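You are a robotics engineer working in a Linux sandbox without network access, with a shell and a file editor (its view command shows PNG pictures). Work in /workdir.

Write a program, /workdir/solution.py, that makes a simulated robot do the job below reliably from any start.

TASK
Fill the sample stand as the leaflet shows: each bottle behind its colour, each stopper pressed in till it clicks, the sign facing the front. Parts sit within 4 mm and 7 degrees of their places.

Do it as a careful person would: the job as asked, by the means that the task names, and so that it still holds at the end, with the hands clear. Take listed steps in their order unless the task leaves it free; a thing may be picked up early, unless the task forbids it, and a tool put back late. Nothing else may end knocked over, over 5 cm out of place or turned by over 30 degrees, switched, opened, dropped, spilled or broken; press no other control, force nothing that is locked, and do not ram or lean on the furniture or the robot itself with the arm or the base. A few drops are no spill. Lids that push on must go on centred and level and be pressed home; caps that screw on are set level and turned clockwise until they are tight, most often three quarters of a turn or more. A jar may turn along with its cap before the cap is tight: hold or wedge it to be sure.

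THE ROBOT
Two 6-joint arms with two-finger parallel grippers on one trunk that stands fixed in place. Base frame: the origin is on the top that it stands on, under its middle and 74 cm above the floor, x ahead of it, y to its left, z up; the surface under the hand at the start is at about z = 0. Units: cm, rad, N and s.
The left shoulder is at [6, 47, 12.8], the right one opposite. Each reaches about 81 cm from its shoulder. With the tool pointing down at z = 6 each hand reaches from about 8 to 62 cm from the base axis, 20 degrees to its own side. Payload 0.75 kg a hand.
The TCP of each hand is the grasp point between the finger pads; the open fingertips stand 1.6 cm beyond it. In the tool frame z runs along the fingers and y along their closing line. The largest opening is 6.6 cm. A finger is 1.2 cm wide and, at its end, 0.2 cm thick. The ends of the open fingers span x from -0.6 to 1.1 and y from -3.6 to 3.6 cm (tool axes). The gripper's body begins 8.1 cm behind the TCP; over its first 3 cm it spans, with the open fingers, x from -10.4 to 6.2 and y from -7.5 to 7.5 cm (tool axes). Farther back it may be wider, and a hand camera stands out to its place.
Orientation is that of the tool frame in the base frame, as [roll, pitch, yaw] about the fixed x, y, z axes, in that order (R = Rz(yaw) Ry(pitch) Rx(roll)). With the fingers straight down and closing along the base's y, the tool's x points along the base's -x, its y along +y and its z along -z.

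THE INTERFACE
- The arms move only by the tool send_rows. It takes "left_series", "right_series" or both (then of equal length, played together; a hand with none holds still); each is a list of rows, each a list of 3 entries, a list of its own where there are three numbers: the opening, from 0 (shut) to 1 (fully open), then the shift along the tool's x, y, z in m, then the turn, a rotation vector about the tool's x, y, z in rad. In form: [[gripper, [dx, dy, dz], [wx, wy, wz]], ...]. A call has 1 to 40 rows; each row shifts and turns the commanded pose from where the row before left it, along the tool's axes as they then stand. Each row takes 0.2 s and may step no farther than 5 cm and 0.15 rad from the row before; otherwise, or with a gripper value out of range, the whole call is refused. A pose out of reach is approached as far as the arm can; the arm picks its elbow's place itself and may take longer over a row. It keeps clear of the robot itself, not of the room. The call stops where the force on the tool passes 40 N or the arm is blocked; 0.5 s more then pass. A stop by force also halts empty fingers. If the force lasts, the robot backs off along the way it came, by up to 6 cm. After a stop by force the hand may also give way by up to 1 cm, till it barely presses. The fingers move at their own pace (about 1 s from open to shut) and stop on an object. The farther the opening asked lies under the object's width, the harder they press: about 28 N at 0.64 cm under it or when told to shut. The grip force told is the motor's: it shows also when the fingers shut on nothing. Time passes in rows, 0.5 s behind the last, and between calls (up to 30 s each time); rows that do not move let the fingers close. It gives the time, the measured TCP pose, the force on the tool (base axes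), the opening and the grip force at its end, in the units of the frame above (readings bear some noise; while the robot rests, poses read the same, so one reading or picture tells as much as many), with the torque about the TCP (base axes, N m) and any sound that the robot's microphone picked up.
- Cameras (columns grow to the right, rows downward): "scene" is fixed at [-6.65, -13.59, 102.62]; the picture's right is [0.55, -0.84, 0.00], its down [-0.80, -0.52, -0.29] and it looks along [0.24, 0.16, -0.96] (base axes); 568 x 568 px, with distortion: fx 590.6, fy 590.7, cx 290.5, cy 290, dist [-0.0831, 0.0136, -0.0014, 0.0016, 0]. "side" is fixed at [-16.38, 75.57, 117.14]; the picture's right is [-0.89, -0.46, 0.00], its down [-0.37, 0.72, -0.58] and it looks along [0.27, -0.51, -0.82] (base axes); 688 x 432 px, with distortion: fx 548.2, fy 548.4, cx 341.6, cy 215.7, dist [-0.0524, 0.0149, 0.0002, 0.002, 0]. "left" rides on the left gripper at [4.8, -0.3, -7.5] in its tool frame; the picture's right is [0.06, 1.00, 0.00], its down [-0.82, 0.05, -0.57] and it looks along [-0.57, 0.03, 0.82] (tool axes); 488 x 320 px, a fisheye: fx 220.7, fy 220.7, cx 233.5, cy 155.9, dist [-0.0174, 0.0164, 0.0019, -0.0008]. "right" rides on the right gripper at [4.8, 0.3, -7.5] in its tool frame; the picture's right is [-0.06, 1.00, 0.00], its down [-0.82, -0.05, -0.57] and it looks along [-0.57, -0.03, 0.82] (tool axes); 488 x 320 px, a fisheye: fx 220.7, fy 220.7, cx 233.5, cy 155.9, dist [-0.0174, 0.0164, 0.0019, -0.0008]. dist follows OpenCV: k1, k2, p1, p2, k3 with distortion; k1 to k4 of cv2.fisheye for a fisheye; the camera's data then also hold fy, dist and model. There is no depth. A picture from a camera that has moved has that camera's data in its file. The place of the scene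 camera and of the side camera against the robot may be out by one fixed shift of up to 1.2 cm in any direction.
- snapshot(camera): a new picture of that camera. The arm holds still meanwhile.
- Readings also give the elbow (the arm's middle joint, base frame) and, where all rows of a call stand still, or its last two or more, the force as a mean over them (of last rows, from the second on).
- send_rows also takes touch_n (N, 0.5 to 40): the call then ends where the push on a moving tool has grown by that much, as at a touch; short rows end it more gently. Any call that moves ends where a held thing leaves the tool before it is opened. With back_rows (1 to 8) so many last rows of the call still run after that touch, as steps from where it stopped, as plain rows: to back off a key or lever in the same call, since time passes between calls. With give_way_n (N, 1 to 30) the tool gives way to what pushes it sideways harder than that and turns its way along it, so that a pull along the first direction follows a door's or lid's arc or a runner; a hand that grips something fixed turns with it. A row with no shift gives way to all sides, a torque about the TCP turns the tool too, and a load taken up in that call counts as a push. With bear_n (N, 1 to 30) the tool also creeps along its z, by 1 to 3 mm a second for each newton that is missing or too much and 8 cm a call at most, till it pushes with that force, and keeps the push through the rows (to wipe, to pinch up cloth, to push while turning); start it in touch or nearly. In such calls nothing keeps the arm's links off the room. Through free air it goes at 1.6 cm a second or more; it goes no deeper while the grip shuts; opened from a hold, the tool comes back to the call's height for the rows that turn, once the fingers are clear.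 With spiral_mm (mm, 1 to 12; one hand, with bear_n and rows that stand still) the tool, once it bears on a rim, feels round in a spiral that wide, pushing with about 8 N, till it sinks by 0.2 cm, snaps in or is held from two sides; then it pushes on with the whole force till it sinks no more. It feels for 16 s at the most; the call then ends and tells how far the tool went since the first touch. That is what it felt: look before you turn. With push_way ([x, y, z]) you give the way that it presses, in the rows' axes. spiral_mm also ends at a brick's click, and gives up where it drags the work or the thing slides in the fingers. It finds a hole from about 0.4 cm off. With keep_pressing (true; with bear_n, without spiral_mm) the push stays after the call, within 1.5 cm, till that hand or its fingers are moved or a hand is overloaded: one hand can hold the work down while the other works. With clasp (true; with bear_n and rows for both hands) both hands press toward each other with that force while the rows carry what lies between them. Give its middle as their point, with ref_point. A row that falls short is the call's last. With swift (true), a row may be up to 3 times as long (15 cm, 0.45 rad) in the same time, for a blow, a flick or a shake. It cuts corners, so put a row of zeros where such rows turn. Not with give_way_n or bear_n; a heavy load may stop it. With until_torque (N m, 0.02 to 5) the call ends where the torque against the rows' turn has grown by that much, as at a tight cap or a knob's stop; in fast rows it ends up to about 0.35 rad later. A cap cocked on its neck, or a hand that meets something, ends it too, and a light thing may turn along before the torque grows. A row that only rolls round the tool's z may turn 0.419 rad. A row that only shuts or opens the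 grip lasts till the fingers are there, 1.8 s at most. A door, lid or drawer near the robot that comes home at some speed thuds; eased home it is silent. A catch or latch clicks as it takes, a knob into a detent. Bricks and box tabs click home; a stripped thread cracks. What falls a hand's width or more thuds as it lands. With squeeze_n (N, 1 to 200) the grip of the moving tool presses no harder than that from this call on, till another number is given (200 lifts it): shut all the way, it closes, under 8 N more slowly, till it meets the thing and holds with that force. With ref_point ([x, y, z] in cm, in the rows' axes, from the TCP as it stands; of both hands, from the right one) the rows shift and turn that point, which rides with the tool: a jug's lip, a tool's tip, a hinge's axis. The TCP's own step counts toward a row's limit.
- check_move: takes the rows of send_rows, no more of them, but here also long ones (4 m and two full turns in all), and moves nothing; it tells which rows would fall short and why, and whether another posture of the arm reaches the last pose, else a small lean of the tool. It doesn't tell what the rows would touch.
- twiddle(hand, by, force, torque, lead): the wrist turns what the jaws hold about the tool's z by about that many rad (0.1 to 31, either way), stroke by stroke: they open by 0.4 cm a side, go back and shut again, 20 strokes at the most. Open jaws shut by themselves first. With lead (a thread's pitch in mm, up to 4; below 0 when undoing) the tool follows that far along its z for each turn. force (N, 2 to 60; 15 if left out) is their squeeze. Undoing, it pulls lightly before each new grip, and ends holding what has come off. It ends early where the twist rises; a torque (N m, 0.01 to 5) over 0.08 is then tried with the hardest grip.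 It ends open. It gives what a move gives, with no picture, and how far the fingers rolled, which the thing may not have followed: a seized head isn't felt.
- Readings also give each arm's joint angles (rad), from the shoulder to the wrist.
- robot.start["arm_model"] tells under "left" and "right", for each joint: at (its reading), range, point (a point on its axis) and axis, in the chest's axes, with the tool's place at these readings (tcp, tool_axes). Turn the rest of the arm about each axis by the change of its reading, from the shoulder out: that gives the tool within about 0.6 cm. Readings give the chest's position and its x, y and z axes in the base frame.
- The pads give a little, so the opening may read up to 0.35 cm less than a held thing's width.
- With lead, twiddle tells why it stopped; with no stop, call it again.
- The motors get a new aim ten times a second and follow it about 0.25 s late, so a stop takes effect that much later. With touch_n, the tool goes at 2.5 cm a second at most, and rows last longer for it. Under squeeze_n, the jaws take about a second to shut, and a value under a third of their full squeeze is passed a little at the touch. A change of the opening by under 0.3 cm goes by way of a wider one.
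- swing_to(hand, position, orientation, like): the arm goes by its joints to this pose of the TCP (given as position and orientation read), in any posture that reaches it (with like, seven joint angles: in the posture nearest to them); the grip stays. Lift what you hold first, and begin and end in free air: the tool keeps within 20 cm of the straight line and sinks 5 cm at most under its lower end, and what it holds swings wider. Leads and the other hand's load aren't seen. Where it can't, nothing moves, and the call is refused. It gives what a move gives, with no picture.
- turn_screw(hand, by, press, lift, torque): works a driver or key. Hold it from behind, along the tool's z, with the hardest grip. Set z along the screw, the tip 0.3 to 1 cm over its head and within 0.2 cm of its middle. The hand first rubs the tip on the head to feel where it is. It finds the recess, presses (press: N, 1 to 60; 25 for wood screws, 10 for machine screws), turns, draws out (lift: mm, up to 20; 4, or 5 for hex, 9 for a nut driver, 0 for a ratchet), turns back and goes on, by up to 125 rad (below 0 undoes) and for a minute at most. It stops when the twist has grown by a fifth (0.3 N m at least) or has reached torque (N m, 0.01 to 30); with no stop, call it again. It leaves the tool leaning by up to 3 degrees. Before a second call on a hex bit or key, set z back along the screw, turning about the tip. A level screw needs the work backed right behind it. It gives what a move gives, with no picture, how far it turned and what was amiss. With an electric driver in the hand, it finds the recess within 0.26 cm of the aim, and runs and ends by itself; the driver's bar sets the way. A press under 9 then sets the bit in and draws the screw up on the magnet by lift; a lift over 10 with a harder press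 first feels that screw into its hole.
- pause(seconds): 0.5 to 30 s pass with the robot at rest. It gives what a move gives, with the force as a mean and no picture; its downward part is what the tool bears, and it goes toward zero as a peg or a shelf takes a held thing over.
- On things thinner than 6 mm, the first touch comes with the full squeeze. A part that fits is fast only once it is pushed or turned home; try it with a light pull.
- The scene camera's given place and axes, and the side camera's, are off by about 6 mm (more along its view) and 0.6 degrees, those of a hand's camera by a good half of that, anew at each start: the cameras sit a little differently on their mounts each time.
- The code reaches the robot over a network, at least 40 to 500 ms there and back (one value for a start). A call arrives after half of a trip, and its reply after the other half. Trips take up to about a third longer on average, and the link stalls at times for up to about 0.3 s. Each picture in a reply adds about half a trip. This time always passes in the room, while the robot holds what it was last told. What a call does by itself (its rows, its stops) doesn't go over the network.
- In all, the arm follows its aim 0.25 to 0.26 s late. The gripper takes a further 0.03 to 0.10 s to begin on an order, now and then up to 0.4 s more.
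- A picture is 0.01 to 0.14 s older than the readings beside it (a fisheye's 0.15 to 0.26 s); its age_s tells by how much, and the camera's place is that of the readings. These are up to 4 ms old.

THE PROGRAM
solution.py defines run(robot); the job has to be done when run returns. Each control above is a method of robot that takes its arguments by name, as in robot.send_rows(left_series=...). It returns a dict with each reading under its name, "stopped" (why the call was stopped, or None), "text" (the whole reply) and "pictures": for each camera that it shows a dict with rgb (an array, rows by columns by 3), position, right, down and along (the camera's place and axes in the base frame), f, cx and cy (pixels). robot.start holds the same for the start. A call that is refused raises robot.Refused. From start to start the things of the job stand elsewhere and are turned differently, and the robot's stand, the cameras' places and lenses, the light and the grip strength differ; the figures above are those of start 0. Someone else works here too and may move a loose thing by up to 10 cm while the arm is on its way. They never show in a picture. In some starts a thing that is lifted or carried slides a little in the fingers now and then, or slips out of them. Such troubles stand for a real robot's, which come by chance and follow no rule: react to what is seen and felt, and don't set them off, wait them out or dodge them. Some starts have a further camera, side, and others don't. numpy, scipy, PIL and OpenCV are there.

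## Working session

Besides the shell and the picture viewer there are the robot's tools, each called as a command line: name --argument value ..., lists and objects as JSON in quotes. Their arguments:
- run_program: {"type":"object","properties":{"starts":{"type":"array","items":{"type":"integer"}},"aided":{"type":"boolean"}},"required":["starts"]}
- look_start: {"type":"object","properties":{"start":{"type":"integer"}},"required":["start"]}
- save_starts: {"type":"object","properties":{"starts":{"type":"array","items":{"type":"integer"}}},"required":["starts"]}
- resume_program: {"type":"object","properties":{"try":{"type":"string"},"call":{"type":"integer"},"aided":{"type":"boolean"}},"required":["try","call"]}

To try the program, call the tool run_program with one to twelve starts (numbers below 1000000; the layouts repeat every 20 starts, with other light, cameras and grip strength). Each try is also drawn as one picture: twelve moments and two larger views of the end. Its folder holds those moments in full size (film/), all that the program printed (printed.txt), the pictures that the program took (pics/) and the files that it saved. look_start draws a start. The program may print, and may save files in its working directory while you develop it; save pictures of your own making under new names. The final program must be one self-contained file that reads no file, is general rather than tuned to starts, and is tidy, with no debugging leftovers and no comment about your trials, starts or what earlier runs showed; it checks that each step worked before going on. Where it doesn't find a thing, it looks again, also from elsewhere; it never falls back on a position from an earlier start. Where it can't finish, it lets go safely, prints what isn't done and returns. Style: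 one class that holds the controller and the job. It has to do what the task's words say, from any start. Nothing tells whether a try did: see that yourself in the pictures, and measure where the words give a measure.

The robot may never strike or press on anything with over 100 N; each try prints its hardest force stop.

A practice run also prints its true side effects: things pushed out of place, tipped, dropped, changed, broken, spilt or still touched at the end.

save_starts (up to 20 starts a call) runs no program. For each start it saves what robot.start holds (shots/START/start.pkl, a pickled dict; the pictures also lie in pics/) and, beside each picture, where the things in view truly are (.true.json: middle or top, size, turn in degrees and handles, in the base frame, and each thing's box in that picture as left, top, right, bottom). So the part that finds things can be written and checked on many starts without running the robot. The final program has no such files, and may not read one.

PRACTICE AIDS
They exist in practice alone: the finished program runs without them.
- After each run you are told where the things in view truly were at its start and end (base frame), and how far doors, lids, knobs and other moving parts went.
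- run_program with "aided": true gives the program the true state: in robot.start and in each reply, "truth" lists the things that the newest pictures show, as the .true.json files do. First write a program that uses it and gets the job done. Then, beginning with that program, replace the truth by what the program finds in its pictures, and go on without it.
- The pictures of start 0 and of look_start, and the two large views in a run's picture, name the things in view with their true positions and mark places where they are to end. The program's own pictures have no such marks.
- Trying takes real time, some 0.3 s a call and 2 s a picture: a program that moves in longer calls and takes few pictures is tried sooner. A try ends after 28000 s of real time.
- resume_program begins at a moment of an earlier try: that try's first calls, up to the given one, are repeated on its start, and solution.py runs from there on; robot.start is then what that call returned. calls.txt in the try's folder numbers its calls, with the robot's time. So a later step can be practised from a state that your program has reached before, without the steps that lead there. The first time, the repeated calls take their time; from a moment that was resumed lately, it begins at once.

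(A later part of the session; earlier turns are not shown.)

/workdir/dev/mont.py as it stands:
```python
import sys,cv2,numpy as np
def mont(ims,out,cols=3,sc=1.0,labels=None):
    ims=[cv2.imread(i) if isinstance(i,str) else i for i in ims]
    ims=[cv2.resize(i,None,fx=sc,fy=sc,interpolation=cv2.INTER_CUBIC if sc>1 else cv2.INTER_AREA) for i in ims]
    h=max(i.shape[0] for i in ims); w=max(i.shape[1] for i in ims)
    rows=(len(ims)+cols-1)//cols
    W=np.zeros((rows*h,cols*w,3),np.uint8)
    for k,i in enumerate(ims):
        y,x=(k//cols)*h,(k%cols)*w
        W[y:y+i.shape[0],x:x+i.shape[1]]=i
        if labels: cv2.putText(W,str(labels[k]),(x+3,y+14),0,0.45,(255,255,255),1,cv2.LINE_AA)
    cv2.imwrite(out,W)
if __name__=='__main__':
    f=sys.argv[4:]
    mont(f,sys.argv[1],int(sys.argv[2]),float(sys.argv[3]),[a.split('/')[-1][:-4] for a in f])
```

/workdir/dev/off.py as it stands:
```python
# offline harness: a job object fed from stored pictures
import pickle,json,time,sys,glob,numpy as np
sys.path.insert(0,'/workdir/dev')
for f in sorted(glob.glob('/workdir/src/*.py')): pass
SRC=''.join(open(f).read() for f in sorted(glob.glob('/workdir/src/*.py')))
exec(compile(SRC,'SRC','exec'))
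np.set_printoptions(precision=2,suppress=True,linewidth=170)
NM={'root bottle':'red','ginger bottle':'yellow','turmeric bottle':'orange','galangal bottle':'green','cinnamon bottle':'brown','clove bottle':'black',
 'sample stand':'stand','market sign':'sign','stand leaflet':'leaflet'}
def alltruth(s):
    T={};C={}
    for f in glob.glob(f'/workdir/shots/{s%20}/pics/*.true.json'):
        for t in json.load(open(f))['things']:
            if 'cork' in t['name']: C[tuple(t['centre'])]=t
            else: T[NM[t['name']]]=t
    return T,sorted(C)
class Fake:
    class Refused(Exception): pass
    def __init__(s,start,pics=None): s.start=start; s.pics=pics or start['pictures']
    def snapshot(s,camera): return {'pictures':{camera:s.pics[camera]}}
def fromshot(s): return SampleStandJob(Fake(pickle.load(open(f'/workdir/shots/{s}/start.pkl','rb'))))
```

```bash
cd /workdir; grep -B8 -A3 TROUBLE runs/032_start435/out.txt | cut -c1-200; echo; grep -n "TROUBLE\|SET_DOWN\|RESTING\|SEEK\|FETCH\|RELEASE" runs/032_start437/out.txt | cut -c1-130 | awk '!/RESTING/ || ++n<12' | head -110
```

```text
     [250] stopped in row 6 (right hand): touch
[250]   lowered right -0.06 F [-0.1 2.0 3.0]
[250] RELEASE right stopper 2 t=471.0
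[254] FETCH stopper 2 t=476.4
[259]     l stopper 2 ok 38/0.95 38/0.95 d=0.07   err [0.21 0.76 -0.0] tilt 0.0/0
[259] GRASP left stopper 2 [14.81 -3.01 3.08 -1.57 0.2] t=498.0
[261]   settled in 1 [-0.1 -0.03 -0.01]
[262]     l stopper 2 FAIL 8/0.20 d=0.00   err [1.81 -4.14 -0.0] tilt 0.0/0
[262] TROUBLE stopper 2 is not under the fingers
[262] RECOVER t=505.6
[265] FETCH stopper 2 t=510.6
[267]     l stopper 2 FAIL 9/0.23 d=0.00   err [1.81 -4.14 -0.0] tilt 0.0/0

41:[22] FETCH red t=83.5
58:[38] RELEASE left red stand t=120.8
61:[43] FETCH yellow t=127.1
141:[118] RELEASE left yellow stand t=173.5
144:[123] FETCH orange t=179.8
162:[139] RELEASE left orange stand t=216.8
165:[144] FETCH green t=223.1
182:[162] RELEASE left green stand t=264.5
185:[167] FETCH brown t=270.8
201:[185] RELEASE left brown stand t=313.7
204:[190] FETCH black t=320.1
211:[199] SET_DOWN left black t=343.4
216:[204] RELEASE left black t=357.0
217:[208] FETCH black t=363.5
235:[229] RELEASE right black stand t=419.3
238:[234] FETCH stopper 1 t=425.6
245:[240] TROUBLE stopper 1 is no longer where it was
247:[242] FETCH stopper 1 t=441.9
248:[242] SEEK stopper 1 t=441.9
261:[250]   RESTING stopper 1 near [34.84 21.58 1.35] 3 views score 56.73 [37.74 17.85 4.9 90.0 165.0]
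264:[260]   RESTING stopper 1 near [56.64 -1.78 1.35] 3 views score 70.03 [61.66 -0.21 1.35 90.0 45.0]
267:[269]   RESTING stopper 1 near [70.45 1.79 1.35] 3 views score 0.0 [65.5 -0.76 1.3 0.0 0.0]
268:[277]   RESTING stopper 1 near [30.05 -30.33 2.75] 3 views score 154.07 [31.31 -33.28 1.35 90.0 150.0]
275:[285]   RESTING stopper 1 near [28.79 -18.96 2.75] 3 views score -0.0 [23.84 -23.46 2.25 0.0 0.0]
277:[291]   RESTING stopper 1 near [36.15 -24.52 2.75] 3 views score -0.0 [31.2 -29.02 2.25 0.0 0.0]
282:[298]   RESTING stopper 1 near [32.54 18.24 5.35] 3 views score 65.63 [37.4 17.54 4.9 90.0 150.0]
285:[308]   RESTING stopper 1 near [25.37 -0.67 5.35] 3 views score 23.65 [29.94 -2.73 4.99 59.01 150.0]
287:[308] FETCH stopper 1 t=636.6
292:[314] TROUBLE stopper 1 is not under the fingers
294:[326]   RESTING stopper 1 near [29.96 -2.76 4.97] 3 views score 33.73 [29.71 -2.58 4.9 90.0 165.0]
296:[326] FETCH stopper 1 t=696.8
304:[336] TROUBLE stopper 1 is not under the fingers
306:[348]   RESTING stopper 1 near [29.82 -2.68 4.88] 3 views score 32.11 [29.59 -2.66 4.99 59.01 165.0]
308:[348] FETCH stopper 1 t=764.3
313:[356] TROUBLE stopper 1 is not under the fingers
315:[368]   RESTING stopper 1 near [29.75 -2.67 4.96] 3 views score 30.85 [29.51 -2.65 4.99 59.01 165.0]
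317:[368] FETCH stopper 1 t=831.6
327:[376] TROUBLE stopper 1 is no longer where it was
329:[378] FETCH stopper 1 t=864.5
330:[378] SEEK stopper 1 t=864.5
357:[410] FETCH stopper 1 t=954.5
366:[424] SET_DOWN right stopper 1 t=978.4
371:[428] RELEASE right stopper 1 t=990.0
375:[441] FETCH stopper 1 t=1024.0
380:[446] TROUBLE stopper 1 is not under the fingers
383:[457] FETCH stopper 1 t=1069.6
384:[457] SEEK stopper 1 t=1069.6
413:[503] FETCH stopper 1 t=1203.2
423:[511] TROUBLE stopper 1 is no longer where it was
424:[511] FETCH stopper 2 t=1232.8
431:[518] TROUBLE stopper 2 is no longer where it was
433:[520] FETCH stopper 2 t=1259.1
434:[520] SEEK stopper 2 t=1259.1
459:[547] FETCH stopper 2 t=1334.8
467:[555] TROUBLE stopper 2 is not under the fingers
473:[564] FETCH stopper 2 t=1372.7
482:[573] SET_DOWN right stopper 2 t=1393.9
487:[577] RELEASE right stopper 2 t=1403.8
491:[590] FETCH stopper 2 t=1438.2
509:[605] RELEASE left stopper 2 yellow t=1475.1
513:[610] FETCH stopper 3 t=1480.9
533:[626] RELEASE right stopper 3 orange t=1522.2
537:[631] FETCH stopper 4 t=1527.9
557:[646] RELEASE right stopper 4 green t=1557.7
561:[651] FETCH stopper 5 t=1563.8
581:[667] RELEASE right stopper 5 brown t=1597.2
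585:[672] FETCH stopper 6 t=1603.0
605:[688] RELEASE right stopper 6 black t=1634.9
609:[693] FETCH stopper 1 t=1640.6
610:[693] SEEK stopper 1 t=1640.6
623:[701] FETCH stopper 1 t=1669.8
634:[710] TROUBLE stopper 1 is not under the fingers
636:[713] FETCH stopper 1 t=1697.8
646:[719] TROUBLE stopper 1 is no longer where it was
648:[721] FETCH stopper 1 t=1712.5
649:[721] SEEK stopper 1 t=1712.5
671:[758] FETCH stopper 1 t=1811.4
681:[766] TROUBLE stopper 1 is no longer where it was
683:[768] FETCH stopper 1 t=1844.4
684:[768] SEEK stopper 1 t=1844.4
704:[803] FETCH stopper 1 t=1939.8
714:[811] TROUBLE stopper 1 is no longer where it was
716:[813] FETCH stopper 1 t=1972.4
717:[813] SEEK stopper 1 t=1972.4
739:[846] FETCH stopper 1 t=2058.7
744:[853] TROUBLE stopper 1 is not under the fingers
751:[865] FETCH stopper 1 t=2120.6
761:[873] TROUBLE stopper 1 is no longer where it was
763:[875] FETCH stopper 1 t=2152.4
764:[875] SEEK stopper 1 t=2152.4
786:[908] FETCH stopper 1 t=2241.5
796:[916] TROUBLE stopper 1 is no longer where it was
797:[916] FETCH sign t=2272.8
817:[937] RELEASE right sign stand t=2328.8
822:[943] FETCH stopper 1 t=2338.3
823:[943] SEEK stopper 1 t=2338.3
843:[975] FETCH stopper 1 t=2436.6
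848:[981] TROUBLE stopper 1 is not under the fingers
850:[984] FETCH stopper 1 t=2471.1
861:[993] TROUBLE stopper 1 is not under the fingers
868:[1005] FETCH stopper 1 t=2530.5
878:[1013] TROUBLE stopper 1 is no longer where it was
880:[1015] FETCH stopper 1 t=2562.1
881:[1015] SEEK stopper 1 t=2562.1
901:[1049] FETCH stopper 1 t=2660.4
911:[1057] TROUBLE stopper 1 is no longer where it was
913:[1059] FETCH stopper 1 t=2693.6
914:[1059] SEEK stopper 1 t=2693.6
936:[1093] FETCH stopper 1 t=2787.5
946:[1099] TROUBLE stopper 1 is no longer where it was
```

```bash
cd /workdir; grep -n "tray" runs/032_start437/out.txt | head -12 | cut -c1-160; sed -n 238,296p runs/032_start437/out.txt | cut -c1-180; grep -A14 TROUBLE runs/032_start435/out.txt | cut -c1-160; python dev/rp.py 032_start437 2 0 236:c1,c2,c3,c4,c5,c6 238:c1,c2,c3,c4,c5,c6 240:c1,c2,c3,c4,c5,c6
```

```text
1:[0] FIND stand leaflet tray sign red yellow orange green brown black t=0.0
7:[3]       search tray 0.48 [31.0 -24.0 -0.69]
8:[3]       search tray 0.48 [31.0 -24.0 -0.69]
239:[236]       search tray 0.49 [30.5 -24.37 2.86]
241:[238]       search tray 0.53 [30.5 -30.62 -0.0]
243:[240]       search tray 0.42 [30.13 -24.5 0.74]
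251:[244]       search tray 0.45 [30.38 -24.24 -0.74]
333:[380]       search tray 0.48 [30.12 -24.12 -0.74]
387:[460]       search tray 0.48 [30.0 -24.37 0.69]
425:[514]       search tray 0.37 [30.25 -28.12 -55.86]
427:[516]       search tray 0.52 [30.37 -24.37 -1.43]
429:[518]       search tray 0.37 [30.0 -24.37 -1.43]
[234] FETCH stopper 1 t=425.6
[236]       search tray 0.49 [30.5 -24.37 2.86]
[236]     r stopper 1 FAIL 5/0.12 d=0.00   err [-5.05 -0.44 0.0] tilt 0.0/0
[238]       search tray 0.53 [30.5 -30.62 -0.0]
[238]     r stopper 1 FAIL 5/0.12 d=0.00   err [-5.05 -0.44 0.0] tilt 0.0/0
[240]       search tray 0.42 [30.13 -24.5 0.74]
[240]     r stopper 1 FAIL 10/0.25 d=0.00   err [-5.05 -0.44 0.0] tilt 0.0/0
[240] TROUBLE stopper 1 is no longer where it was
[240] RECOVER t=439.2
[242] FETCH stopper 1 t=441.9
[242] SEEK stopper 1 t=441.9
[244]       search stand 0.63 [36.03 4.3 -111.58]
[244]     s stand ok 250/0.93 250/0.93 d=0.03   err [0.31 -0.26 0.0] tilt 0.1/0 dyaw -0.6
[244]       search tray 0.45 [30.38 -24.24 -0.74]
[244]       search stopper 1 0.31 [33.71 22.22 -30.0]
[244]       search stopper 1 0.24 [56.68 -3.08 92.12]
[244]       search stopper 1 0.22 [70.56 0.49 94.98]
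[244]       search stopper 1 0.33 [30.06 -31.63 90.69]
[244]       search stopper 1 0.22 [28.15 -17.83 -60.69]
[244]       search stopper 1 0.22 [36.25 -25.82 94.3]
[244]       search stopper 1 0.66 [31.44 18.93 -32.12]
[244]       search stopper 1 0.61 [24.25 -0.01 -30.74]
[244]       search stopper 1 0.58 [34.51 12.1 115.7]
[250]   RESTING stopper 1 near [34.84 21.58 1.35] 3 views score 56.73 [37.74 17.85 4.9 90.0 165.0]
[250]     l stopper 1 FAIL 8/0.31 d=0.00   err [1.94 39.35 2.9] tilt 90.0/0
[252]     l stopper 1 FAIL 9/0.27 d=0.00   err [1.94 39.35 2.9] tilt 90.0/0
[260]   RESTING stopper 1 near [56.64 -1.78 1.35] 3 views score 70.03 [61.66 -0.21 1.35 90.0 45.0]
[260]     r stopper 1 FAIL 0/0.00 d=0.00   err [25.86 21.29 -0.65] tilt 90.0/0
[262]     r stopper 1 FAIL 0/0.00 d=0.00   err [25.86 21.29 -0.65] tilt 90.0/0
[269]   RESTING stopper 1 near [70.45 1.79 1.35] 3 views score 0.0 [65.5 -0.76 1.3 0.0 0.0]
[277]   RESTING stopper 1 near [30.05 -30.33 2.75] 3 views score 154.07 [31.31 -33.28 1.35 90.0 150.0]
[277]      true cork stopper [30.2 -27.0 2.0] 0 -90.0
[277]      true cork stopper [35.8 -27.0 2.0] 0 -90.0
[277]      true cork stopper [30.2 -32.5 2.0] 0 -90.0
[277]      true cork stopper [35.8 -32.5 2.0] 0 -90.0
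[277]     r stopper 1 FAIL 13/0.33 d=0.00   err [1.11 -0.78 -0.65] tilt 90.0/0
[279]     r stopper 1 FAIL 15/0.38 d=0.00   err [1.11 -0.78 -0.65] tilt 90.0/0
[285]   RESTING stopper 1 near [28.79 -18.96 2.75] 3 views score -0.0 [23.84 -23.46 2.25 0.0 0.0]
[285]      true cork stopper [30.2 -21.5 2.0] 0 -90.0
[291]   RESTING stopper 1 near [36.15 -24.52 2.75] 3 views score -0.0 [31.2 -29.02 2.25 0.0 0.0]
[291]      true cork stopper [30.2 -21.5 2.0] 0 -90.0
[291]      true cork stopper [35.8 -21.5 2.0] 0 -90.0
[291]      true cork stopper [30.2 -27.0 2.0] 0 -90.0
[291]      true cork stopper [35.8 -27.0 2.0] 0 -90.0
[298]   RESTING stopper 1 near [32.54 18.24 5.35] 3 views score 65.63 [37.4 17.54 4.9 90.0 150.0]
[298]     l stopper 1 FAIL 9/0.27 d=0.00   err [1.6 39.04 2.9] tilt 90.0/0
[300]     l stopper 1 FAIL 9/0.27 d=0.00   err [1.6 39.04 2.9] tilt 90.0/0
[308]   RESTING stopper 1 near [25.37 -0.67 5.35] 3 views score 23.65 [29.94 -2.73 4.99 59.01 150.0]
[308]     r stopper 1 ok 19/0.68 d=0.05   err [-0.23 18.73 2.98] tilt 59.2/0
[308] FETCH stopper 1 t=636.6
[311]     l stopper 1 ok 12/0.63 10/0.45 d=0.02   err [-0.24 18.74 2.97] tilt 59.3/0
[311] GRASP left stopper 1 [28.61 -2.11 5.95 2.69 0.7] t=655.9
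[313]   settled in 1 [0.04 -0.03 0.0]
[314]     l stopper 1 FAIL 6/0.20 0/0.00 d=0.00   err [-0.24 18.74 2.97] tilt 59.3/0
[314] TROUBLE stopper 1 is not under the fingers
[314] RECOVER t=663.5
[326]   RESTING stopper 1 near [29.96 -2.76 4.97] 3 views score 33.73 [29.71 -2.58 4.9 90.0 165.0]
[326]     r stopper 1 ok 15/0.54 d=0.16   err [-0.36 18.82 2.87] tilt 90.0/0
[326] FETCH stopper 1 t=696.8
[262] TROUBLE stopper 2 is not under the fingers
[262] RECOVER t=505.6
[265] FETCH stopper 2 t=510.6
[267]     l stopper 2 FAIL 9/0.23 d=0.00   err [1.81 -4.14 -0.0] tilt 0.0/0
[267]       search stopper 2 0.72 [13.56 2.19 90.0]
[267]     l stopper 2 ok 9/0.23 39/0.97 d=5.22 MOVED  err [0.23 0.84 -0.02] tilt 0.1/0
[267] GRASP left stopper 2 [13.5 2.04 3.03 -0.0 0.0] t=513.9
[269]   settled in 1 [0.06 -0.07 0.09]
[270]     l stopper 2 ok 40/1.00 39/0.97 d=0.06   err [0.18 0.83 -0.03] tilt 0.1/0
[271]   lowered left -0.07 F [0.9 -1.5 0.8]
[273] DELIVER left stopper 2 t=529.7
[275]     l stand ok 150/0.94 d=0.02   err [0.25 0.68 -0.0] tilt 0.2/0 dyaw -0.2
[275]     l yellow ok 57/0.73 d=0.01   err [0.15 0.7 0.02] tilt 0.2/0
[275]     l stopper 2 ok 18/0.82 17/0.77 9/0.32 18/0.78 12/0.48 18/0.78 19/0.79 20/0.83 15/0.60 13/0.62 d=0.06   err [0.17 0.71 -0.05] tilt 1.8/2
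[275] INSERT left stopper 2 [35.03 23.33 11.5 -1.54 0.0] t=534.3
236 stopper 1 False
236 stopper 2 False
236 stopper 3 True
236 stopper 4 True
236 stopper 5 True
236 stopper 6 True
238 stopper 1 False
238 stopper 2 False
238 stopper 3 True
238 stopper 4 True
238 stopper 5 True
238 stopper 6 False
240 stopper 1 False
240 stopper 2 False
240 stopper 3 True
240 stopper 4 True
240 stopper 5 True
240 stopper 6 True
```

```bash
cd /workdir; ls; wc -l src/*.py; awk 'length>120' src/*.py; ls dev; ls runs | tail -30
```

```text
__pycache__
dev
old
pics
runs
shots
solution.py
src
start0
v
  280 src/a_geom.py
  201 src/b_cam.py
  293 src/c_models.py
  375 src/d_see.py
  224 src/e_move.py
  149 src/f_plan.py
  384 src/g_job.py
 1906 total
        """The hand, its first pose and the shift with which a push, on a bottle's end, best brings a part into the open."""
base.py
build.sh
c1.py
chain.py
chain2.py
drop.py
e1.py
e2.py
e3.py
e4.py
e5.py
e6.py
ed.py
err.pkl
ex.py
f1.py
f2.py
f3.py
f4.py
fing.pkl
fitdims.py
fits.pkl
g1.py
g2.py
k0.py
kin.py
lay.py
mock.py
mont.py
off.py
q1.py
q10.py
q11.py
q12.py
q2.py
q20.py
q21.py
q22.py
q23.py
q24.py
q25.py
q26.py
q27.py
q3.py
q4.py
q5.py
q6.py
q7.py
q8.py
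q9.py
rec.py
rp.py
rset.py
rt.sh
rtest.py
shotviews.py
slips.py
st.py
sum.py
t1.py
t10.py
t2.py
t3.py
t4.py
t5.py
t6.py
t7.py
t8.py
t9.py
vis.py
vw.py
wrap.py
x1.py
029_start210
029_start211
030_start312
030_start313
030_start314
030_start315
030_start316
030_start317
030_start318
030_start319
031_start320
031_start321
031_start322
031_start323
031_start324
031_start325
031_start326
031_start327
032_start428
032_start429
032_start430
032_start431
032_start432
032_start433
032_start434
032_start435
032_start436
032_start437
032_start438
032_start439
```

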